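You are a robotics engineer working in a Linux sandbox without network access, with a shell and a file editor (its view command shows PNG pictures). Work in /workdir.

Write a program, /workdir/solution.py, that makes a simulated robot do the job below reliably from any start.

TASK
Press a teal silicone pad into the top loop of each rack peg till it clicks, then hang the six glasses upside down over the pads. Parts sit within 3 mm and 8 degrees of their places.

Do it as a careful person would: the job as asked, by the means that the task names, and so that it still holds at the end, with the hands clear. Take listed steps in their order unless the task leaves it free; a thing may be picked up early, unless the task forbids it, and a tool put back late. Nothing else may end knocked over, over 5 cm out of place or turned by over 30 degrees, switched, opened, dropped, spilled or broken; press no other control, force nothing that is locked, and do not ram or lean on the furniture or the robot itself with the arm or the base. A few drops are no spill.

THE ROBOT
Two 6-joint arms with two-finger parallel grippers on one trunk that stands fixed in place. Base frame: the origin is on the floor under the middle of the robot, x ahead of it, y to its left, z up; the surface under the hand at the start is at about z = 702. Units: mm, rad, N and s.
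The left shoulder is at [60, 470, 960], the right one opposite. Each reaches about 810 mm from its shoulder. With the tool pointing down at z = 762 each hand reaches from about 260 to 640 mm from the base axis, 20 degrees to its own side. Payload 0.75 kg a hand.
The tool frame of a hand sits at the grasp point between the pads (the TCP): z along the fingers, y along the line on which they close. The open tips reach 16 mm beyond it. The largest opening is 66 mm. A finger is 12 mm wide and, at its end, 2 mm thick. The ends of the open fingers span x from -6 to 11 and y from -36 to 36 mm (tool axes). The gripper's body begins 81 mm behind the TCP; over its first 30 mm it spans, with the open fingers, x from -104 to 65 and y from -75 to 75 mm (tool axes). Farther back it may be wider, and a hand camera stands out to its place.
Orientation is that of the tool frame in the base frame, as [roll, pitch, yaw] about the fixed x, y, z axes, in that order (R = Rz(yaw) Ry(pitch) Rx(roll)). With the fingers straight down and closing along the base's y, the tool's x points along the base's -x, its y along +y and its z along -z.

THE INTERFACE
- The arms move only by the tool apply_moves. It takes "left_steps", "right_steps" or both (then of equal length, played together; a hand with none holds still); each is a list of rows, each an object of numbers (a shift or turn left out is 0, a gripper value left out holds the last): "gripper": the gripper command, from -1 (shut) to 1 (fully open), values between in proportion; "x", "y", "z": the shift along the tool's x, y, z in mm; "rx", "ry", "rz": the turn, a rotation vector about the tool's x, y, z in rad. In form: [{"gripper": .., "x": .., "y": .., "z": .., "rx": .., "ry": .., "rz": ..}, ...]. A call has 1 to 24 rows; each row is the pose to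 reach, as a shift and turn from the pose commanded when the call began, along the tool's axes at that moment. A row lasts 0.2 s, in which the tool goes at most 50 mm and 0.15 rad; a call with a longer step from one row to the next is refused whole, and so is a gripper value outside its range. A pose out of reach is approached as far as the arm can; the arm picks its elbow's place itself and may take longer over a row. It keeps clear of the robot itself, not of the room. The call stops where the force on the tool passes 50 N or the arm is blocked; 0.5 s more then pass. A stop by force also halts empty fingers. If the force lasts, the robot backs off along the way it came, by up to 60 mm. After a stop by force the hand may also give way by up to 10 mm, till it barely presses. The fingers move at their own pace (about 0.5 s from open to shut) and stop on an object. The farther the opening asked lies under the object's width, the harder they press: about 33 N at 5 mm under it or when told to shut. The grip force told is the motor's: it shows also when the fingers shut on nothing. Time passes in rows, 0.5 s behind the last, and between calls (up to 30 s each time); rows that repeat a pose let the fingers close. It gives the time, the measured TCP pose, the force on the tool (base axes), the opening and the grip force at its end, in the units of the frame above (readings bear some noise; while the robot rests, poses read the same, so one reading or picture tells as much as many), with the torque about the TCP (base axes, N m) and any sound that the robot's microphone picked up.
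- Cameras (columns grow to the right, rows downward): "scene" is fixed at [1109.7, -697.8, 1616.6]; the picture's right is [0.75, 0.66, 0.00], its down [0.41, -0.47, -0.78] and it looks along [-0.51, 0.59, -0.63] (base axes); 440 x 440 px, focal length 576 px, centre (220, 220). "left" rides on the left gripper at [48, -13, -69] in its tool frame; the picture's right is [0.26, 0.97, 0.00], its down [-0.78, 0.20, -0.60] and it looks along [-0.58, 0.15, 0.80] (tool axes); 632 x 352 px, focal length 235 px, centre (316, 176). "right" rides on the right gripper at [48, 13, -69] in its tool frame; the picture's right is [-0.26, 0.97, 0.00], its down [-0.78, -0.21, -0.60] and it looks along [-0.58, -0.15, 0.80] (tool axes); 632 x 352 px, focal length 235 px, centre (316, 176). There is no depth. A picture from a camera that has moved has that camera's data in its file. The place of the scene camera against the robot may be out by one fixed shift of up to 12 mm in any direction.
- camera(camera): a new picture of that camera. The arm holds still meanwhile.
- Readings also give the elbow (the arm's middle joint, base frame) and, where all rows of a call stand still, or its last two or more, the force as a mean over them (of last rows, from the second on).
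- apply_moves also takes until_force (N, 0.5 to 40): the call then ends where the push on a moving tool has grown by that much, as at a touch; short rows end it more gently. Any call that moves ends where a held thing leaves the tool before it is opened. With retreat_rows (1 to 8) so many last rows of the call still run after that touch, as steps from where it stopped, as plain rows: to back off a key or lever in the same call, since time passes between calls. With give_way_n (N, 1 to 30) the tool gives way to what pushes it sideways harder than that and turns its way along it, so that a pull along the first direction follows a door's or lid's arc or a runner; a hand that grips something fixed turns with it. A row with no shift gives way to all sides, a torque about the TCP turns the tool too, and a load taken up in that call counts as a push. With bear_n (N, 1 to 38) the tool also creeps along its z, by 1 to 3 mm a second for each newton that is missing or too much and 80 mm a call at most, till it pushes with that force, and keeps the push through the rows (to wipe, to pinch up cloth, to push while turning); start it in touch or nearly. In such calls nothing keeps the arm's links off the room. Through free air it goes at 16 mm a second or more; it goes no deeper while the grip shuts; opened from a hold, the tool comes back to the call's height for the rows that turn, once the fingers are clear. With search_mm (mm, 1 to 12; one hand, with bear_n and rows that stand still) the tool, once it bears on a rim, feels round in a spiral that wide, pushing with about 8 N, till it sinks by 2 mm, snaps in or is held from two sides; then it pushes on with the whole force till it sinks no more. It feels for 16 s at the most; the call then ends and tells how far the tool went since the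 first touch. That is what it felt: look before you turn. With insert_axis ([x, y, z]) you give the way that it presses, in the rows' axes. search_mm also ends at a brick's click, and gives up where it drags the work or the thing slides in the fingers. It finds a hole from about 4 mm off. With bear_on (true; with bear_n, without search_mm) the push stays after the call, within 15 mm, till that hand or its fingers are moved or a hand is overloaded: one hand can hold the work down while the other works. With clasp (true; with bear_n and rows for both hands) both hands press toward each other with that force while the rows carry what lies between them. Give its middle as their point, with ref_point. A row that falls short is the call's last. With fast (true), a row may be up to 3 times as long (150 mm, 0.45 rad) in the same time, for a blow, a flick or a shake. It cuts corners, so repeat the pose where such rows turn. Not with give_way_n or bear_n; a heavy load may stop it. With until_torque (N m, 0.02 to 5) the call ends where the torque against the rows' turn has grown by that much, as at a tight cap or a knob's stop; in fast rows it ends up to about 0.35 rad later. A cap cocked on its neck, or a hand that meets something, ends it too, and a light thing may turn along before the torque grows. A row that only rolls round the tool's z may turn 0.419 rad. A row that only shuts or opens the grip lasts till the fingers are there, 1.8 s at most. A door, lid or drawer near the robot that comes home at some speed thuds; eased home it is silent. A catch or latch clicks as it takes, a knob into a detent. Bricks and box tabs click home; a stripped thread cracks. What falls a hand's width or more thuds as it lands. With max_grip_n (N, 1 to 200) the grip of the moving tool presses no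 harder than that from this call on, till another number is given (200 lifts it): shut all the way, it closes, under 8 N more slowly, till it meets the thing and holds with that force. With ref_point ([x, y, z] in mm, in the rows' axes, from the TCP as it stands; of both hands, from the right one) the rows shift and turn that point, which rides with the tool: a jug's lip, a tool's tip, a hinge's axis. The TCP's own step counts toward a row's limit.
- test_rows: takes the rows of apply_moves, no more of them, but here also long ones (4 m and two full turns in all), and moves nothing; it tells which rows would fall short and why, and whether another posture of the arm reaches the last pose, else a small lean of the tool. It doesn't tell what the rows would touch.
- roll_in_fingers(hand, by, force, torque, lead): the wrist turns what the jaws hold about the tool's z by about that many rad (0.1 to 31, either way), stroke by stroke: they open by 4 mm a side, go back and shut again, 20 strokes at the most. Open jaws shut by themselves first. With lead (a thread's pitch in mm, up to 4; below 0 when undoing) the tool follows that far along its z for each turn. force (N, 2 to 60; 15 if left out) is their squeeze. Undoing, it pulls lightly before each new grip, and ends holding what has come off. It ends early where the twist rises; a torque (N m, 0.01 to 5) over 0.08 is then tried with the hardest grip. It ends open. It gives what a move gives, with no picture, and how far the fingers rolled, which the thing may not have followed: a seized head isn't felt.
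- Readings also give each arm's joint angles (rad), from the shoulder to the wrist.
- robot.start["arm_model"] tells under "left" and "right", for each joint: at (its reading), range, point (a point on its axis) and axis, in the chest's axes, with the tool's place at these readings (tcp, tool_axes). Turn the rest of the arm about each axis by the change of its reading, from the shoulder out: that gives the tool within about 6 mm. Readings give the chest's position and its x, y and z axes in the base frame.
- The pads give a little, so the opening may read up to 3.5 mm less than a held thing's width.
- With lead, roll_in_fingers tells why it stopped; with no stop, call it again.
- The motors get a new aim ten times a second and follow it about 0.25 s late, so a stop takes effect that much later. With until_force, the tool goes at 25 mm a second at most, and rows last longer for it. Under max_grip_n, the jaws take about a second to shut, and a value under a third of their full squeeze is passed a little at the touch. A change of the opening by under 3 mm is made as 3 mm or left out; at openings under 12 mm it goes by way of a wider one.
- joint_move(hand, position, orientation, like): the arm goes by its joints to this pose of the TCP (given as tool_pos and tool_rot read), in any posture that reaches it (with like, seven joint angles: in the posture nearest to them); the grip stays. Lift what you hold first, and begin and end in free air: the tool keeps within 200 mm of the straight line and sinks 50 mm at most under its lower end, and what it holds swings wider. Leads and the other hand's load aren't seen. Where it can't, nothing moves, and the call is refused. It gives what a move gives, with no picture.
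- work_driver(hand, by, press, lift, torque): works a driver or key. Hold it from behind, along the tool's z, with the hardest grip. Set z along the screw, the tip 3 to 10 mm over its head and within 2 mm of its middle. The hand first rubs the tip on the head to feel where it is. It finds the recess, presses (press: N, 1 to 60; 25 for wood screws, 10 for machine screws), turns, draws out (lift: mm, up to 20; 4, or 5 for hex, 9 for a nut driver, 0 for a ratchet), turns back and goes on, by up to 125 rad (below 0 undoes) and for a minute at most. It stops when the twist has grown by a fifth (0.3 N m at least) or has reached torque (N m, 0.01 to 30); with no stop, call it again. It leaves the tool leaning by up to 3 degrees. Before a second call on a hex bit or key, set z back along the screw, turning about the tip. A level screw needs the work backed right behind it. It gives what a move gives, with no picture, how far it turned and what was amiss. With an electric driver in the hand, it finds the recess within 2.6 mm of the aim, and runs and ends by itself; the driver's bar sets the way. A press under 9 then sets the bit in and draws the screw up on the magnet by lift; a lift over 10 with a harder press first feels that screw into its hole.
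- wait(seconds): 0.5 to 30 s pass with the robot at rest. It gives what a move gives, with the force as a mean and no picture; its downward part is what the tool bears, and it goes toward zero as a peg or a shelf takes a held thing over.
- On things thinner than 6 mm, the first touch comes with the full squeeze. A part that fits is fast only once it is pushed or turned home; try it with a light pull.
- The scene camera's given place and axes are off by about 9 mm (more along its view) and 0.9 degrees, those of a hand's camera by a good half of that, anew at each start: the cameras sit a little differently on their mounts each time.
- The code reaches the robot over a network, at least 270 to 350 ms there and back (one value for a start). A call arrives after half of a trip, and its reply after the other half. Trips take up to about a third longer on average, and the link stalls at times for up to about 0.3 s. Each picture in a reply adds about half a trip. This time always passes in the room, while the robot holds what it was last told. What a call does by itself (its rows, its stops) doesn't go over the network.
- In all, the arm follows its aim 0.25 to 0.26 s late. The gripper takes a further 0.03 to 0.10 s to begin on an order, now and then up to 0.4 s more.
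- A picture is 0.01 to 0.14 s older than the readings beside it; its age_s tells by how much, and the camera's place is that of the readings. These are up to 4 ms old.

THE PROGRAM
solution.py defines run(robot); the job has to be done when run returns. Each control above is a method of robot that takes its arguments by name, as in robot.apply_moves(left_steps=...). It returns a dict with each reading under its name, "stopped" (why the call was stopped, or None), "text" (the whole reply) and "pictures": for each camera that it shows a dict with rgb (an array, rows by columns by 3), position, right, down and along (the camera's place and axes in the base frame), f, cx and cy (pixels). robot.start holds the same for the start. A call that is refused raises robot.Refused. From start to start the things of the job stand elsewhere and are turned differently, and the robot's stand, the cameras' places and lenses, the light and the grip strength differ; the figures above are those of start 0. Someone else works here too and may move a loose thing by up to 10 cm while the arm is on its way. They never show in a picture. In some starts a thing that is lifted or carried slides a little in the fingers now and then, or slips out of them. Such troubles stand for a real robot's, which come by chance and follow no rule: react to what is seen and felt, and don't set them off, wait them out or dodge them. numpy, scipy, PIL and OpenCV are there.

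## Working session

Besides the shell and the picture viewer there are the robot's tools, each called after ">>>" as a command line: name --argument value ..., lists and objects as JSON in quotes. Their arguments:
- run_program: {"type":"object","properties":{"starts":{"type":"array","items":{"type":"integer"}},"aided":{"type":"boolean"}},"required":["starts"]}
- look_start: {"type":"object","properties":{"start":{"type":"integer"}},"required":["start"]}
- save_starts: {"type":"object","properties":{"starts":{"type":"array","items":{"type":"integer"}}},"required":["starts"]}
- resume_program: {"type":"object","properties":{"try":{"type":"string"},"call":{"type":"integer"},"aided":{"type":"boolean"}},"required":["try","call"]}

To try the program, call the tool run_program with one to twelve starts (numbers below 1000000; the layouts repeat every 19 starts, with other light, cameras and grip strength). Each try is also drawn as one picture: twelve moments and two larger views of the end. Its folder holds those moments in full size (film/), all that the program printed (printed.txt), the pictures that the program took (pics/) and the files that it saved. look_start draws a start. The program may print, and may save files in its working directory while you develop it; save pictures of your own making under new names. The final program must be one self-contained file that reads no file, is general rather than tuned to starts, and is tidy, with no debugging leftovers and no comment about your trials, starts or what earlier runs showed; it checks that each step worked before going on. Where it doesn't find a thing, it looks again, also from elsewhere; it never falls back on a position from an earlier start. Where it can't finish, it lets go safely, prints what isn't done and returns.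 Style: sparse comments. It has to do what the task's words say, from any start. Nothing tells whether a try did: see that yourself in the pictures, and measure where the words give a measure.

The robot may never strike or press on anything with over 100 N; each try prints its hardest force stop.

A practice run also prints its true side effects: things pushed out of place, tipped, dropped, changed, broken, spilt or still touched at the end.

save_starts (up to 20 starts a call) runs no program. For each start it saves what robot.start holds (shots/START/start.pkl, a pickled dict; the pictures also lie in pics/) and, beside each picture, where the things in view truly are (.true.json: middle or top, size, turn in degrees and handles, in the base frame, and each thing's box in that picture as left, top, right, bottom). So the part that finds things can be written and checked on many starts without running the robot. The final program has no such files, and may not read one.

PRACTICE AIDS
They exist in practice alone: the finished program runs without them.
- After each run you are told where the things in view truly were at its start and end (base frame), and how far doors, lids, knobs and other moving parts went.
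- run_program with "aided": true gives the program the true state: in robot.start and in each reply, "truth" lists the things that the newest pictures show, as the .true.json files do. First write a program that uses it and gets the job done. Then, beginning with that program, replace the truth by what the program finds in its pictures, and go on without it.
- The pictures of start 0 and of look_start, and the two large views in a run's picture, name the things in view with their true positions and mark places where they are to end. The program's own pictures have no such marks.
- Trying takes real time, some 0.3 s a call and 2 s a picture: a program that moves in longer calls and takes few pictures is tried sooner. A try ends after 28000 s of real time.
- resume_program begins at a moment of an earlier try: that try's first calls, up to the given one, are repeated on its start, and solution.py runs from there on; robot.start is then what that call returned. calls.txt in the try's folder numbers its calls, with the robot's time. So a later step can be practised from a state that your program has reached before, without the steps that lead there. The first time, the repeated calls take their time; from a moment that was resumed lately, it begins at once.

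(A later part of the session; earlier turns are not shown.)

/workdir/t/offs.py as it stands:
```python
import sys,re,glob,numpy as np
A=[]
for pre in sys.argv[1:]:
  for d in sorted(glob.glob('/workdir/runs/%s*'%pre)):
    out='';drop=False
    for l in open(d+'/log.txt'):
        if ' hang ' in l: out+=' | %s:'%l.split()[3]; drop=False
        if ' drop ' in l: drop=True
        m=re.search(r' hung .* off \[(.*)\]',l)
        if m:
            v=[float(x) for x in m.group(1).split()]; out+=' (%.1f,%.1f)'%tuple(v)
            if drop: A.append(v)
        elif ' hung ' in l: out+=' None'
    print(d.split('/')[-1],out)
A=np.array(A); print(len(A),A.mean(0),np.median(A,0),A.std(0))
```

>>> run_program --starts '[0,8,5,7,10,11]' --aided true

```text
start 0: the program ran to its end; ended at 1659 s after 786 calls; force stops 0; side effects: none; picture: runs/067_start0/film.png
truly, at the start (base frame, mm): embossed glass middle [382.0, 405.0, 754.0], turned -75.0 degrees; embossed glass middle [507.0, 433.0, 754.0], turned -70.0 degrees; embossed glass middle [414.0, 233.0, 754.0], turned -18.0 degrees; embossed glass middle [552.0, 224.0, 754.0], turned 31.0 degrees; embossed glass middle [694.0, 382.0, 754.0], turned 76.0 degrees; embossed glass middle [756.0, 221.0, 754.0], turned -162.0 degrees; silicone pad middle [433.0, -37.0, 709.0], turned 77.0 degrees; silicone pad middle [472.0, -287.0, 709.0], turned -97.0 degrees; silicone pad middle [320.0, -17.0, 709.0], turned -104.0 degrees; silicone pad middle [406.0, -137.0, 709.0], turned 27.0 degrees; silicone pad middle [473.0, -222.0, 709.0], turned 86.0 degrees; silicone pad middle [531.0, -302.0, 709.0], turned -85.0 degrees; glass rack middle [574.0, 17.0, 816.0], turned -85.0 degrees; drip tray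 middle [574.0, 17.0, 709.0], turned -85.0 degrees; folded paper middle [580.0, -283.0, 707.0], its own corners [[577.0, -220.0, 714.0], [576.0, -346.0, 702.0], [583.0, -346.0, 702.0], [583.0, -220.0, 714.0]], 100% lying open
truly, at the end (base frame, mm): embossed glass middle [632.0, 18.0, 836.0], turned -156.0 degrees; embossed glass middle [624.0, 112.0, 836.0], turned -154.0 degrees; embossed glass middle [506.0, 6.0, 836.0], turned -64.0 degrees; embossed glass middle [644.0, -73.0, 836.0], turned 135.0 degrees; embossed glass middle [496.0, 99.0, 836.0], turned -12.0 degrees; embossed glass middle [515.0, -86.0, 836.0], turned 3.0 degrees; crisp box middle [517.0, -528.0, 724.0], turned -106.0 degrees
truly, parts that move: tea box flap turns from 0 (shut) to 160 (open) degrees: 147.8 at the start, 147.8 to 147.8 on the way, 147.8 at the end; left table drawer slides from 0 (shut) to 440 (open) mm: 33.8 at the start, 33.8 to 33.8 on the way, 33.8 at the end

start 8: the program ran to its end; ended at 1496 s after 677 calls; force stops 0; side effects: none; picture: runs/067_start8/film.png
truly, at the start (base frame, mm): embossed glass middle [556.0, 451.0, 760.0], turned -65.0 degrees; embossed glass middle [458.0, 262.0, 760.0], turned 118.0 degrees; embossed glass middle [428.0, 99.0, 760.0], turned 76.0 degrees; embossed glass middle [547.0, 104.0, 760.0], turned 19.0 degrees; embossed glass middle [719.0, 215.0, 760.0], turned -128.0 degrees; embossed glass middle [579.0, 282.0, 760.0], turned 80.0 degrees; silicone pad middle [470.0, -442.0, 716.0], turned 95.0 degrees; silicone pad middle [509.0, -303.0, 716.0], turned -15.0 degrees; silicone pad middle [220.0, -248.0, 716.0], turned -40.0 degrees; silicone pad middle [390.0, -19.0, 716.0],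 turned -170.0 degrees; silicone pad middle [388.0, -291.0, 716.0], turned 103.0 degrees; silicone pad middle [457.0, -390.0, 716.0], turned -6.0 degrees; glass rack middle [551.0, -115.0, 823.0], turned -89.0 degrees; drip tray middle [551.0, -115.0, 716.0], turned -89.0 degrees; folded paper middle [534.0, -414.0, 714.0], its own corners [[536.0, -351.0, 721.0], [525.0, -477.0, 709.0], [533.0, -478.0, 709.0], [541.0, -352.0, 721.0]], 100% lying open; folded paper middle [628.0, -343.0, 714.0], its own corners [[552.0, -373.0, 709.0], [658.0, -360.0, 709.0], [641.0, -311.0, 709.0], [550.0, -368.0, 709.0]], 100% lying open
truly, at the end (base frame, mm): embossed glass middle [481.0, -120.0, 843.0], turned 54.0 degrees; embossed glass middle [610.0, -119.0, 843.0], turned -18.0 degrees; embossed glass middle [610.0, -25.0, 843.0], turned -125.0 degrees; embossed glass middle [482.0, -26.0, 843.0], turned -118.0 degrees; embossed glass middle [476.0, -214.0, 843.0], turned -162.0 degrees; embossed glass middle [612.0, -212.0, 843.0], turned -108.0 degrees; folded paper middle [534.0, -414.0, 714.0], its own corners [[536.0, -351.0, 721.0], [525.0, -477.0, 709.0], [533.0, -478.0, 709.0], [541.0, -352.0, 721.0]], 100% lying open
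truly, parts that move: tea box flap turns from 0 (shut) to 160 (open) degrees: 122 at the start, 122 to 122 on the way, 122 at the end

start 5: the program ran to its end; ended at 1459 s after 645 calls; force stops 0; side effects: none; picture: runs/067_start5/film.png
truly, at the start (base frame, mm): embossed glass middle [338.0, 382.0, 760.0], turned -51.0 degrees; embossed glass middle [445.0, 406.0, 760.0], turned -40.0 degrees; embossed glass middle [374.0, 209.0, 760.0], turned -25.0 degrees; embossed glass middle [564.0, 245.0, 760.0], turned 26.0 degrees; embossed glass middle [613.0, 392.0, 760.0], turned 177.0 degrees; embossed glass middle [683.0, 274.0, 760.0], turned -176.0 degrees; silicone pad middle [438.0, -33.0, 716.0], turned 43.0 degrees; silicone pad middle [620.0, -156.0, 716.0], turned 8.0 degrees; silicone pad middle [318.0, -181.0, 716.0], turned -61.0 degrees; silicone pad middle [529.0, -166.0, 716.0], turned 99.0 degrees; silicone pad middle [589.0, -231.0, 716.0], turned 113.0 degrees; silicone pad middle [531.0, -259.0, 716.0], turned 123.0 degrees; glass rack middle [573.0, 38.0, 823.0], turned -74.0 degrees; drip tray middle [573.0, 38.0, 716.0], turned -74.0 degrees
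truly, at the end (base frame, mm): embossed glass middle [634.0, 47.0, 843.0], turned -167.0 degrees; embossed glass middle [511.0, 10.0, 843.0], turned 1.0 degrees; embossed glass middle [605.0, 138.0, 843.0], turned 140.0 degrees; embossed glass middle [662.0, -41.0, 843.0], turned -75.0 degrees; embossed glass middle [483.0, 99.0, 843.0], turned -147.0 degrees; embossed glass middle [538.0, -79.0, 843.0], turned 112.0 degrees
truly, parts that move: bottle flip cap turns from 0 (shut) to 150 (open) degrees: 133.4 at the start, 133.4 to 133.4 on the way, 133.4 at the end; tea box flap turns from 0 (shut) to 160 (open) degrees: 110.3 at the start, 110.3 to 110.3 on the way, 110.3 at the end

start 7: the program ran to its end; ended at 1560 s after 753 calls; force stops 0; side effects: none; picture: runs/067_start7/film.png
truly, at the start (base frame, mm): embossed glass middle [473.0, 445.0, 747.0], turned 47.0 degrees; embossed glass middle [676.0, 390.0, 747.0], turned -178.0 degrees; embossed glass middle [382.0, 210.0, 747.0], turned 95.0 degrees; embossed glass middle [612.0, 133.0, 747.0], turned 13.0 degrees; embossed glass middle [651.0, 253.0, 747.0], turned 76.0 degrees; embossed glass middle [533.0, 236.0, 747.0], turned 7.0 degrees; silicone pad middle [541.0, -317.0, 703.0], turned 0.0 degrees; silicone pad middle [436.0, -158.0, 703.0], turned 127.0 degrees; silicone pad middle [285.0, -168.0, 703.0], turned -75.0 degrees; silicone pad middle [459.0, -297.0, 703.0], turned -115.0 degrees; silicone pad middle [443.0, -237.0, 703.0], turned -88.0 degrees; silicone pad middle [550.0, -384.0, 703.0], turned -99.0 degrees; glass rack middle [578.0, -60.0, 810.0], turned -83.0 degrees; drip tray middle [578.0, -60.0, 703.0], turned -83.0 degrees; folded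 paper middle [591.0, -360.0, 701.0], its own corners [[587.0, -297.0, 708.0], [589.0, -423.0, 695.0], [596.0, -423.0, 695.0], [592.0, -297.0, 708.0]], 100% lying open
truly, at the end (base frame, mm): embossed glass middle [517.0, -81.0, 830.0], turned -66.0 degrees; embossed glass middle [653.0, -161.0, 830.0], turned 55.0 degrees; embossed glass middle [643.0, -68.0, 830.0], turned 49.0 degrees; embossed glass middle [527.0, -175.0, 830.0], turned -37.0 degrees; embossed glass middle [506.0, 12.0, 830.0], turned 11.0 degrees; embossed glass middle [634.0, 27.0, 830.0], turned -60.0 degrees
truly, parts that move: tea box flap turns from 0 (shut) to 160 (open) degrees: 119.5 at the start, 119.5 to 119.5 on the way, 119.5 at the end; left table drawer slides from 0 (shut) to 440 (open) mm: 76.9 at the start, 76.9 to 76.9 on the way, 76.9 at the end

start 10: the program ran to its end; ended at 1633 s after 746 calls; force stops 0; side effects: none; picture: runs/067_start10/film.png
truly, at the start (base frame, mm): embossed glass middle [374.0, 408.0, 751.0], turned -100.0 degrees; embossed glass middle [483.0, 389.0, 751.0], turned -54.0 degrees; embossed glass middle [373.0, 155.0, 751.0], turned -68.0 degrees; embossed glass middle [503.0, 240.0, 751.0], turned 36.0 degrees; embossed glass middle [645.0, 448.0, 751.0], turned 47.0 degrees; embossed glass middle [652.0, 302.0, 751.0], turned 125.0 degrees; silicone pad middle [395.0, -20.0, 707.0], turned 86.0 degrees; silicone pad middle [444.0, -307.0, 707.0], turned -135.0 degrees; silicone pad middle [348.0, -147.0, 707.0], turned 157.0 degrees; silicone pad middle [510.0, -147.0, 707.0], turned 121.0 degrees; silicone pad middle [443.0, -72.0, 707.0], turned 106.0 degrees; silicone pad middle [472.0,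 -220.0, 707.0], turned 3.0 degrees; glass rack middle [561.0, 56.0, 813.0], turned -80.0 degrees
truly, at the end (base frame, mm): embossed glass middle [621.0, 60.0, 834.0], turned -128.0 degrees; embossed glass middle [494.0, 35.0, 834.0], turned 8.0 degrees; embossed glass middle [603.0, 154.0, 834.0], turned 21.0 degrees; embossed glass middle [639.0, -31.0, 834.0], turned 133.0 degrees; embossed glass middle [476.0, 129.0, 834.0], turned 72.0 degrees; embossed glass middle [514.0, -54.0, 834.0], turned -64.0 degrees; crisp box middle [549.0, -493.0, 722.0], turned -101.0 degrees
truly, parts that move: tea box flap turns from 0 (shut) to 160 (open) degrees: 155.1 at the start, 155.1 to 155.1 on the way, 155.1 at the end; left table drawer slides from 0 (shut) to 440 (open) mm: 64.4 at the start, 64.4 to 64.4 on the way, 64.4 at the end

start 11: the program ran to its end; ended at 1714 s after 799 calls; force stops 0; side effects: none; picture: runs/067_start11/film.png
truly, at the start (base frame, mm): embossed glass middle [374.0, 344.0, 765.0], turned 13.0 degrees; embossed glass middle [484.0, 480.0, 765.0], turned 41.0 degrees; embossed glass middle [411.0, 224.0, 765.0], turned 152.0 degrees; embossed glass middle [538.0, 189.0, 765.0], turned 22.0 degrees; embossed glass middle [731.0, 272.0, 765.0], turned 90.0 degrees; embossed glass middle [628.0, 191.0, 765.0], turned 89.0 degrees; silicone pad middle [441.0, -390.0, 721.0], turned -172.0 degrees; silicone pad middle [388.0, -39.0, 721.0], turned -12.0 degrees; silicone pad middle [332.0, -385.0, 721.0], turned -34.0 degrees; silicone pad middle [484.0, -301.0, 721.0], turned 178.0 degrees; silicone pad middle [535.0, -239.0, 721.0], turned 91.0 degrees; silicone pad middle [389.0, -175.0, 721.0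], turned -17.0 degrees; glass rack middle [557.0, -36.0, 828.0], turned -84.0 degrees; drip tray middle [557.0, -36.0, 721.0], turned -84.0 degrees
truly, at the end (base frame, mm): embossed glass middle [619.0, -37.0, 848.0], turned 101.0 degrees; embossed glass middle [490.0, -51.0, 848.0], turned -80.0 degrees; embossed glass middle [609.0, 57.0, 848.0], turned 155.0 degrees; embossed glass middle [632.0, -129.0, 848.0], turned 159.0 degrees; embossed glass middle [487.0, -144.0, 848.0], turned -51.0 degrees; embossed glass middle [481.0, 44.0, 848.0], turned -46.0 degrees; crisp box middle [503.0, -582.0, 737.0], turned -105.0 degrees; folded paper middle [564.0, -336.0, 719.0], its own corners [[561.0, -273.0, 726.0], [561.0, -399.0, 713.0], [568.0, -399.0, 713.0], [567.0, -273.0, 726.0]], 100% lying open
truly, parts that move: tea box flap turns from 0 (shut) to 160 (open) degrees: 107 at the start, 107 to 107 on the way, 107 at the end; left table drawer slides from 0 (shut) to 440 (open) mm: 78.1 at the start, 78.1 to 78.1 on the way, 78.1 at the end; bottle flip cap turns from 0 (shut) to 150 (open) degrees: 142.6 at the start, 142.6 to 142.6 on the way, 142.6 at the end
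```

```bash
cd /workdir && cp -r src src_067 && ./F 067; python t/offs.py 067; wc -l src/*.py
```

```text
== 067_start0
177 392 slide: off 388.65 [575.25 19.33] 5.08
191 428 slide: off 11.38 [380.43 -226.75] -27.91
766 1609 slide: off 387.84 [380.32 -228.66] -27.82
782 1650 slide: off 9.77 [568.63 23.8 ] 6.15
786 1659 END [0.91 0.25 0.14 0.67 0.13 0.56]
== 067_start10
175 383 slide: off 413.93 [564.43 53.06] 9.96
196 431 slide: off 8.98 [375.91 -225.72] -25.5
613 1317 FAILED a glass doesn't come to rest on its pad
726 1583 slide: off 396.55 [383.83 -209.39] -25.36
742 1624 slide: off 9.36 [559.24 56.33] 11.42
746 1633 END [1.08 0.94 1.42 0.83 1.1 0.39]
== 067_start11
176 390 slide: off 342.29 [560.32 -35.77] 5.04
194 430 slide: off 3.18 [386.04 -231.55] -31.85
344 717 FAILED a pad doesn't click in
780 1670 slide: off 338.57 [378.88 -227.36] -27.78
791 1699 FAILED the right arm can't reach
795 1706 slide: off 4.73 [555.22 -34.85] 5.24
799 1714 END [1.45 1.08 1.06 0.39 0.07 0.63]
== 067_start5
184 408 slide: off 426.48 [574.77 34.82] 15.95
199 447 slide: off 11.93 [378.73 -225.62] -27.97
626 1410 slide: off 420.43 [383.21 -225.5 ] -27.38
641 1450 slide: off 5.19 [571.87 34.05] 17.13
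645 1459 END [0.53 0.5 1.09 1.04 0.63 1.02]
== 067_start7
168 362 slide: off 336.76 [578.89 -62.29] 6.56
182 396 slide: off 4.98 [393.38 -165.76] -47.7
731 1512 slide: off 340.56 [389.42 -165.13] -46.23
749 1552 slide: off 6.55 [581.4 -67.79] 6.29
753 1560 END [0.76 0.72 0.75 1.52 0.24 0.82]
== 067_start8
146 330 slide: off 283.17 [551.28 -114.36] 1.15
165 371 slide: off 6.5 [395.03 -170.54] -49.96
654 1445 slide: off 287.54 [396.14 -171.33] -49.61
669 1482 FAILED the right arm can't reach
673 1487 slide: off 7.75 [549.96 -109.29] -0.15
677 1496 END [0.63 1.23 1.25 1.02 0.49 1.05]
067_start0  | 1: | 1: (-1.2,0.3) | 4: (-0.7,-1.4) (2.3,0.1) (0.5,0.2) | 0: (-1.8,-0.5) (0.4,-0.2) | 2: | 2: (0.3,0.2) | 3: (-1.6,-0.3) (2.2,1.2) (1.3,0.7) | 5: (-2.1,-1.0) (0.6,-0.2) | 1: (-0.6,0.7) | 4: (0.2,0.2) | 0: (0.1,-0.1) | 2: (0.6,0.3) | 3: (1.9,1.0) (0.5,0.3) | 5: (-0.1,0.0)
067_start10  | 1: (-0.2,0.6) | 4: (1.1,-0.3) | 0: | 0: (3.9,-1.9) (1.8,-0.8) (1.2,-0.4) | 2: (-1.8,2.0) (-1.8,-0.5) (-0.0,0.9) | 3: | 3: (2.1,0.3) (-1.0,0.3) | 5: (-0.1,0.9) | 1: (0.4,1.0) | 4: (0.9,-0.2) | 0: (1.4,0.2) | 2: (-0.7,0.5) | 3: (-1.1,0.1) | 5: (0.2,0.3)
067_start11  | 1: (-1.6,-0.1) (1.1,0.5) | 4: (0.3,-1.0) | 0: | 0: (6.5,-1.4) (1.1,-0.2) | 2: (-1.8,1.3) (-1.3,0.8) (-0.5,0.3) | 3: (-0.5,-0.6) | 5: (-0.7,-0.1) | 1: (1.4,-0.1) | 4: (0.9,-0.6) | 0: (1.1,0.2) | 2: (-0.2,0.3) | 3: (-0.1,-0.0) | 5: (-0.5,-0.3)
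067_start5  | 1: (-0.5,-0.1) | 4: (-0.8,0.3) | 0: (-1.0,-0.8) | 2: (0.6,0.2) | 3: (0.6,0.3) | 5: | 5: (1.3,-0.6) | 1: (-0.2,-0.5) | 4: (0.1,0.5) | 0: (-0.9,-0.6) | 2: (0.9,0.5) | 3: (0.6,-0.0) | 5: (0.9,-0.5)
067_start7  | 1: (-0.4,-0.1) | 4: (-0.4,0.8) | 0: | 0: (0.4,-3.8) (1.6,0.8) (0.7,-0.5) | 2: (-0.9,0.9) | 3: (-2.9,0.5) (1.8,0.3) (0.2,0.5) | 5: (-1.2,0.9) (0.0,-0.8) | 1: (-0.7,0.1) | 4: (-0.6,0.3) | 0: (0.7,-0.4) | 2: (-1.4,0.5) | 3: (-0.1,0.2) | 5: (-0.4,-0.7)
067_start8  | 1: | 1: (-0.9,-0.4) | 4: (0.3,-0.4) | 0: (-0.0,-0.7) | 2: (1.7,1.5) (0.8,0.2) | 3: (-2.2,0.3) (0.4,0.5) | 5: (-0.3,-1.1) | 1: (-0.6,-0.2) | 4: (1.2,0.2) | 0: (-0.8,-1.0) | 2: (1.0,-0.2) | 3: (0.3,0.3) | 5: (-0.5,-0.9)
59 [ 0.12440678 -0.01864407] [0.03 0.17] [1.54693055 0.89732835]
  128 src/a_geometry.py
  181 src/b_arm.py
  129 src/c_image.py
  191 src/d_rack.py
   65 src/e_pad.py
  157 src/f_glass.py
   49 src/g_room.py
  245 src/h_cell.py
  210 src/i_pads.py
  109 src/j_slide.py
  226 src/k_glasses.py
   70 src/l_fallen.py
   94 src/z_run.py
 1854 total
```

```bash
cd /workdir && cat src/a_geometry.py src/b_arm.py src/c_image.py
```

```text
import itertools
from collections import namedtuple
from contextlib import contextmanager, suppress

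import cv2
import numpy as np
from scipy import ndimage
from scipy.optimize import least_squares
from scipy.spatial import cKDTree
from scipy.spatial.transform import Rotation

DEG = np.pi / 180
SPINS = np.arange(-180, 180, 5) * DEG
X, Y, Z = np.eye(3)
SIDES = ("left", "right")


class Failed(Exception):
    pass


# ---- Geometry

def norm(v):
    return np.linalg.norm(v, axis=-1)


def unit(v):
    return np.asarray(v) / (norm(v)[..., None] + 1e-12)


def pose(rot=np.eye(3), at=(0, 0, 0)):
    rot, at = np.asarray(rot), np.asarray(at)
    out = np.zeros(np.broadcast_shapes(rot.shape[:-2], at.shape[:-1]) + (4, 4))
    out[..., :3, :3], out[..., :3, 3], out[..., 3, 3] = rot[..., :3, :3], at, 1
    return out


def shift(by):
    return pose(at=by)


def turn(axis, angle):
    out = np.zeros(np.shape(angle) + (4, 4))
    i, j = (axis + 1) % 3, (axis + 2) % 3
    out[..., axis, axis] = out[..., 3, 3] = 1
    out[..., i, i] = out[..., j, j] = np.cos(angle)
    out[..., j, i], out[..., i, j] = np.sin(angle), -np.sin(angle)
    return out


def inv(frame):
    back = np.swapaxes(frame[..., :3, :3], -1, -2)
    return pose(back, -(back @ frame[..., :3, 3:])[..., 0])


def place(frame, points):
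    points = np.asarray(points, float)
    moved = points @ np.swapaxes(frame[..., :3, :3], -1, -2)
    return moved + (frame[..., :3, 3] if points.ndim == 1 else frame[..., None, :3, 3])


def twist(step):
    return pose(Rotation.from_rotvec(step[..., :3]).as_matrix(), step[..., 3:6])


def untwist(frame):
    return np.concatenate([Rotation.from_matrix(frame[..., :3, :3]).as_rotvec(), frame[..., :3, 3]], -1)


def blend(a, b, share):
    return a @ twist(np.multiply.outer(share, untwist(inv(a) @ b)))


def aim(heading, dip, roll=0.0):
    """The tool points along heading, dip below the level; at roll 0 its camera is underneath."""
    return turn(2, heading) @ turn(1, np.pi / 2 + dip) @ turn(2, roll)


def frame_along(axis, at):
    side = unit(np.cross(Y if abs(axis[1]) < 0.9 else X, axis))
    return pose(np.c_[side, np.cross(axis, side), axis], at)


def heading_of(v):
    return np.arctan2(v[..., 1], v[..., 0])


def angle_between(a, b):
    return np.arccos(np.clip((unit(a) * unit(b)).sum(-1), -1, 1))


def ring(radius, height, count):
    t = np.arange(count) * 2 * np.pi / count
    return np.c_[radius * np.cos(t), radius * np.sin(t), np.full(count, height)]


def grid(*axes):
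    return np.stack(np.meshgrid(*axes, indexing="ij"), -1).reshape(-1, len(axes)).astype(float)


# ---- Kinematics

SHOULDER = {"left": np.array([60.0, 470, 960]), "right": np.array([60.0, -470, 960])}
MIRROR = {"left": -1, "right": 1}
UPPER_ARM, FOREARM, HAND = np.array([59.55, 0, 300]), 300.0, 199.7
LOWEST = np.array([-3.05, -1.815, 0.3, -3.05, 0.2, -3.05])
HIGHEST = np.array([3.05, 1.22, 3.1, 3.05, 2.199, 3.05])


def links(side, q):
    """Frames of the elbow, the wrist and the tool."""
    s, q = MIRROR[side], np.moveaxis(q, -1, 0)
    elbow = shift(SHOULDER[side]) @ turn(2, s * q[0]) @ turn(1, q[1]) @ shift(UPPER_ARM)
    wrist = elbow @ turn(1, q[2]) @ shift(FOREARM * Z)
    return elbow, wrist, wrist @ turn(2, s * q[3]) @ turn(1, q[4]) @ turn(2, s * q[5]) @ shift(HAND * Z)


def inverse(side, tool):
    """Joint angles with the elbow up; NaN out of reach."""
    s, upper, crook = MIRROR[side], norm(UPPER_ARM), np.arctan2(UPPER_ARM[0], UPPER_ARM[2])
    w = tool[..., :3, 3] - HAND * tool[..., :3, 2] - SHOULDER[side]
    cos = (norm(w) ** 2 - upper ** 2 - FOREARM ** 2) / (2 * upper * FOREARM)
    bend = np.arccos(np.where(np.abs(cos) <= 1, cos, np.nan))
    lift = np.arctan2(norm(w[..., :2]), w[..., 2]) - np.arctan2(FOREARM * np.sin(bend), upper + FOREARM * cos)
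    m = inv(turn(2, heading_of(w)) @ turn(1, lift + bend)) @ tool
    return np.stack([s * heading_of(w), lift - crook, bend + crook, s * np.arctan2(m[..., 1, 2], m[..., 0, 2]),
                     np.arccos(np.clip(m[..., 2, 2], -1, 1)), s * np.arctan2(m[..., 2, 1], -m[..., 2, 0])], -1)
# ---- Arms

OPEN = 66.0
TIP = np.array([2.8, 0, 16])
STIFFNESS = np.array([43, 265, 227, 78, 37, 10.4]) * 1e3


def nominal_eye(side):
    s = -MIRROR[side]
    u, _, v = np.linalg.svd([[0.256 * s, -0.7757, -0.5768], [0.967, 0.2054 * s, 0.1528 * s], [0, -0.5968, 0.8025]])
    return pose(u @ v, [48, -13.1 * s, -69.6 - 0.8 * s])


class Arm:
    """Moves in true coordinates: it allows for its mount, its joints' zero errors, their sag and their sticking."""

    def __init__(self, robot, side):
        self.robot, self.side = robot, side
        self.zero, self.mount, self.eye = np.zeros(6), np.eye(4), nominal_eye(side)
        self.lean, self.heard = np.zeros(6), ""
        self.pad = self.glass = None  # the pose of what it holds, in the tool's frame
        self.read(robot.start)
        self.goal = self.q

    def read(self, reply):
        told = np.delete(reply[self.side + "_joint angles"], 2)
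        tool = pose(Rotation.from_euler("xyz", reply[self.side + "_tool_rot"]).as_matrix(),
                    reply[self.side + "_tool_pos"])
        fine = inverse(self.side, pose(blend(tool, links(self.side, told)[2], 0.5), tool[:3, 3]))
        self.q = fine if np.abs(fine - told).max() < 0.02 else told
        self.width = reply[self.side + "_width"]
        self.force = np.array(reply[self.side + "_force"])
        self.stopped = reply.get("stopped")
        self.heard += str(reply.get("heard", ""))

    def forward(self, q):
        return self.mount @ links(self.side, q + self.zero)[2]

    def inverse(self, tool):
        return inverse(self.side, inv(self.mount) @ tool) - self.zero

    @property
    def tool(self):
        return self.forward(self.q)

    @property
    def camera(self):
        return self.tool @ self.eye

    @property
    def holds_foot(self):
        return self.glass is not None and self.glass[2, 2] > 0

    def leeway(self, tools):
        """How far the joints stay from their limits at these poses; negative out of reach."""
        q = self.inverse(tools)
        return np.nan_to_num(np.minimum(q - LOWEST, HIGHEST - q).min(-1), nan=-1.0)

    def rates(self, q, point):
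        """How a point of the tool moves with each joint."""
        return (place(self.forward(q + 1e-4 * np.eye(6)), point) - place(self.forward(q), point)) / 1e-4

    def friction(self, q):
        """By how much each joint sticks, and by how much it sags."""
        reach = norm((links(self.side, q)[1][:3, 3] - SHOULDER[self.side])[:2])
        play = np.array([5.5, max(0.027 * reach - 2, 3), 6.5, 1, 1, 4.5])
        return play * 0.8e-3, np.array([0, 0.027 * reach + 2, 13, 0, 0, 0]) * 1e-3

    def follow(self, path, loaded=False, rest=2, width=None):
        """Plays joint angles as rows, counted from where the arm is or, if it is loaded, from its last goal."""
        path = list(path) + [path[-1]] * rest
        if not loaded:
            self.goal = self.q
        while path:
            origin = inv(links(self.side, self.goal + self.lean - self.friction(self.goal)[1])[2])
            rows, step = [], np.zeros(6)
            while path and len(rows) < 24 and norm(step[:3]) < 1.8:
                q = path.pop(0)
                play, sag = self.friction(q)
                self.lean, self.goal = np.clip(self.lean + play * (q - self.goal) / 0.002, -play, play), q
                step = untwist(origin @ links(self.side, q + self.lean - sag)[2])
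                rows.append(dict(zip(("rx", "ry", "rz", "x", "y", "z"), step.tolist())))
            if width is not None:
                rows[0]["gripper"] = float(2 * width / OPEN - 1)
            try:
                self.read(self.robot.apply_moves(**{self.side + "_steps": rows}))
            except self.robot.Refused as reason:
                self.stopped = f"refused: {reason}"
            if self.stopped:
                self.goal = self.q
                raise Failed(f"the {self.side} arm was {self.stopped}")

    def pace(self, dense, speed):
        """Rows along a finely sampled joint path, eased at both ends; speed in mm/s."""
        if not np.abs(np.diff(dense, axis=0)).max() < 0.6:
            raise Failed(f"the {self.side} arm can't reach")
        tools = self.forward(dense)
        steps = untwist(inv(tools[:-1]) @ tools[1:])
        along = np.r_[0, np.cumsum(np.maximum(norm(steps[:, 3:]), 340 * norm(steps[:, :3])) + 1e-6)]
        for count in itertools.count(1):
            rate = np.minimum(np.minimum(np.arange(1, count + 1), np.arange(count, 0, -1)) / 3, 1)
            if rate.sum() * speed * 0.2 >= along[-1]:
                at = np.cumsum(rate) / rate.sum() * along[-1]
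                return np.stack([np.interp(at, along, joint) for joint in dense.T], -1)

    def line(self, *tools, speed=120, loaded=False, width=None):
        stops = (self.forward(self.goal if loaded else self.q),) + tools
        dense = np.vstack([self.inverse(blend(a, b, np.linspace(0, 1, 16))) for a, b in zip(stops, tools)])
        self.follow(self.pace(dense, speed), loaded, width=width)

    def swing(self, tool):
        self.follow(self.pace(np.linspace(self.q, self.inverse(tool), 24), 200))

    def rise(self, by, speed=70):
        self.line(shift(by * Z) @ self.tool, speed=speed)

    @contextmanager
    def dip(self, way_out=Z):
        """Whatever happens meanwhile, the hand afterwards comes straight out again as far as it went in."""
        entry = self.tool
        try:
            yield
        finally:
            self.line(shift(max((entry - self.tool)[:3, 3] @ way_out, 0) * way_out) @ self.tool, speed=70)

    def settle(self, tool, within, part=shift(TIP)):
        """Brings a part of the tool to its place, within so much along its axes. The wrist, which sticks least,
        does the last bit."""
        target, ease = (tool @ part)[:3, 3], 1e-3 * np.array([0.25, 0.12, 0.2, 1, 1, 0.1])
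        for slack in np.linspace(1, 2.2, 13):
            now = self.tool @ part
            miss = target - now[:3, 3]
            if norm(miss @ now[:3, :3] / within) < slack:
                break
            if norm(miss) > 4 or norm(untwist(inv(self.tool) @ tool)[:3]) > 1.5 * DEG:
                self.line(tool, speed=40)
            else:
                rates = self.rates(self.q, part[:3, 3]) * ease[:, None]
                self.follow([self.q + ease * (rates @ np.linalg.solve(rates.T @ rates + 2e-4 * np.eye(3), miss))])
        LOG('    settle', round((slack - 1) * 10), miss @ now[:3, :3]) if slack > 1.65 else 0

    def lower(self, tool, beyond=16):
        """Goes down to a pose, and on till the load rests on something."""
        for depth in range(1, beyond, 2):
            self.line(shift(-depth * Z) @ tool, speed=15, loaded=True)
            if self.tool[2, 3] > tool[2, 3] - depth + 4:
                break

    def push(self, tool, force):
        """Winds up the soft joints so that the fingertips, held at this pose, press with this force."""
        q = self.inverse(tool)
        self.follow(self.pace(np.linspace(self.goal, q + self.rates(q, TIP) @ force / STIFFNESS, 8), 20), True)

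    def drag(self, tools):
        """Leads a load along these poses, keeping ahead of it by as much as the soft joints give."""
        lead, most, path = 0, np.array([0.22] + [0.08] * 5), self.inverse(tools)
        for part in np.array_split(path, -(-len(path) // 3)) + [path[-1:]] * 5:
            self.follow(self.pace(np.vstack([self.goal, np.clip(part + lead, LOWEST, HIGHEST)]), 45), True)
            lead = np.clip(self.goal - self.q, -most, most)
            LOG('  lag', (self.tool - self.forward(part[-1]))[:3, 3], 'lead', lead / DEG, self.width, self.force)
            if norm((self.tool - tools[-1])[:2, 3]) < 8:
                break

    def relax(self):
        with suppress(Failed):
            self.follow(self.pace(np.array([self.goal, self.q]), 100), True)

    def grip(self, width):
        self.follow([self.goal], True, 3, width)
        return self.width

    def release(self, width):
        self.pad = self.glass = None
        for _ in range(3):
            with suppress(Failed):
                if self.grip(width) > width - 0.7:
                    break

    def look(self):
        rgb = np.asarray(self.robot.camera(camera=self.side)["pictures"][self.side]["rgb"], np.uint8)
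        return View(rgb, self.camera, finger_mask(self.eye, self.width))
# ---- Pictures

FOCAL, CENTRE = 235.2, np.array([315.5, 175.5])
View = namedtuple("View", "rgb camera hidden")


def project(camera, points):
    local = place(inv(camera), points)
    return local[..., :2] / np.maximum(local[..., 2:], 1) * FOCAL + CENTRE


def rays(camera, pixels):
    flat = (np.asarray(pixels) - CENTRE) / FOCAL
    return unit(np.concatenate([flat, np.ones_like(flat[..., :1])], -1)) @ camera[:3, :3].T


def on_level(camera, pixels, height):
    ray = rays(camera, pixels)
    return camera[:3, 3] + ray * (height - camera[2, 3]) / np.minimum(ray[..., 2:], -1e-3)


def in_view(pixels, border=3):
    return (np.abs(pixels - CENTRE) < CENTRE - border).all(-1)


def sample(image, pixels):
    where = np.ascontiguousarray(pixels, np.float32).reshape(len(pixels), -1, 2)
    out = cv2.remap(image, where, None, cv2.INTER_LINEAR, borderMode=cv2.BORDER_REPLICATE)
    return out.reshape(pixels.shape[:-1] + image.shape[2:])


def blur(image, sigma):
    return cv2.GaussianBlur(image, (0, 0), sigma)


def grey(rgb):
    return rgb.astype(np.float32).mean(2)


def balanced(rgb):
    image = rgb.astype(np.float32)
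    some = image[::4, ::4].reshape(-1, 3)
    cast = np.median(some[some.sum(1) >= np.median(some.sum(1))], 0) + 1
    return image * np.clip(cast.mean() / cast, 0.8, 1.25)


def across(camera, points, tangents):
    """Pixels of points on curves, and the curves' normals in the picture."""
    pixels = project(camera, points)
    return pixels, unit(project(camera, points + 0.5 * tangents) - pixels)[..., ::-1] * [1, -1]


def peak_offset(before, peak, after):
    return 0.5 * (before - after) / np.minimum(before - 2 * peak + after, -1e-9)


def search(scorers, spread, count=1500):
    """Cross-entropy search about zero, one round for each scorer."""
    random = np.random.default_rng(0)
    mean, cov = np.zeros(len(spread)), spread if np.ndim(spread) == 2 else np.diag(np.square(spread))
    for score in scorers:
        tried = random.multivariate_normal(mean, cov, count)
        best = tried[np.argsort(-score(tried))[:count // 20]]
        mean, cov = best.mean(0), 1.4 * np.cov(best.T)
    return best[0]


# ---- The camera's place on the hand, from the fingers' edges

def finger_edges(width):
    points, tangents = [], []
    for s in (-1, 1):
        for start, way, steps in (((7.77, width / 2 + 1.97, 16), (-0.203, -0.437, 1), -np.linspace(2, 26, 12)),
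                                  ((7.77, width / 2, 16), (-9.8, 0, 0), np.linspace(0.15, 0.85, 6)),
                                  ((-2.03, width / 2, 16), (-0.362, 0.101, -1), np.linspace(2, 56, 18))):
            points.append((start + np.outer(steps, way)) * [1, s, 1])
            tangents.append(np.tile(unit(way) * [-s, -1, -s], (len(steps), 1)))
    return np.vstack(points), np.vstack(tangents)


def finger_mask(eye, width, grow=5):
    mask = np.zeros((352, 632), np.uint8)
    for s in (-1, 1):
        corners = [(x, s * y, 16 - t) for t in (0, 30, 60) for x in (7.8 + 0.203 * t, -2 - 0.362 * t)
                   for y in (width / 2 + 0.101 * t, width / 2 + 2 + 0.437 * t)]
        corners += [(x, s * (width / 2 + y), -60) for x in (-30, 15) for y in (8, 42)]
        cv2.fillConvexPoly(mask, cv2.convexHull(np.int32(np.clip(project(eye, corners), -3000, 3000))), 1)
    return cv2.dilate(mask, np.ones((2 * grow + 1,) * 2, np.uint8)) > 0


def rising_edges(image, pixels, normals, reach):
    steps, along = np.arange(-reach - 3, reach + 3.01, 0.5), normals[:, ::-1] * [1, -1]
    profile = np.mean([sample(image, (pixels + a * along)[:, None] + steps[:, None] * normals[:, None])
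                       for a in (-1.5, -0.5, 0.5, 1.5)], 0)
    rise, i = ndimage.gaussian_filter1d(profile, 2, axis=1, order=1, mode="nearest"), np.arange(len(pixels))
    j = np.argmax(rise[:, 6:-6] / (profile[:, 3:-9] + 15), 1) + 6
    for _ in range(3):
        j = np.clip(j + (rise[i, j + 1] > rise[i, j]) - (rise[i, j - 1] > rise[i, j]), 2, len(steps) - 3)
    a, b, c = rise[i, j - 1], rise[i, j], rise[i, j + 1]
    found = (b > 1.2) & (b >= a) & (b > c) & in_view(pixels, 5)
    return found, pixels + (steps[j] + 0.5 * np.clip(peak_offset(a, b, c), -1, 1))[:, None] * normals


def fit_eye(side, pictures, widths):
    nominal, spread = nominal_eye(side), np.array([0.012] * 3 + [5, 5, 6.5])
    views = [(grey(rgb), *finger_edges(width)) for rgb, width in zip(pictures, widths)]

    def contrast(steps, sigma):
        total = 0
        for image, points, tangents in views:
            soft = blur(np.log(np.minimum(image, 110) + 15), sigma * 0.6)
            pixels, out = project(nominal @ twist(steps), points), sigma * across(nominal, points, tangents)[1]
            total += np.clip(sample(soft, pixels + out) - sample(soft, pixels - out), -0.1, 0.6).mean(1)
        return total

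    def misfit(step, matches):
        gaps = [((project(nominal @ twist(step), points) - seen) * normals).sum(1) for points, seen, normals in matches]
        return np.concatenate(gaps + [0.4 * step / spread])

    step = search([lambda s, sigma=sigma: contrast(s, sigma) for sigma in (14, 10, 7, 5, 3.5, 2.5, 2)], spread, 2000)
    for reach in (8, 4, 2):
        matches = []
        for image, points, tangents in views:
            pixels, normals = across(nominal @ twist(step), points, tangents)
            found, seen = rising_edges(image, pixels, normals, reach)
            matches.append((points[found], seen[found], normals[found]))
        fit = least_squares(misfit, step, loss="soft_l1", f_scale=reach / 6, x_scale=spread, args=(matches,))
        step = fit.x
    return nominal @ twist(step), (np.abs(fit.fun[:-6]) < 0.5).sum() / sum(len(view[1]) for view in views)
```

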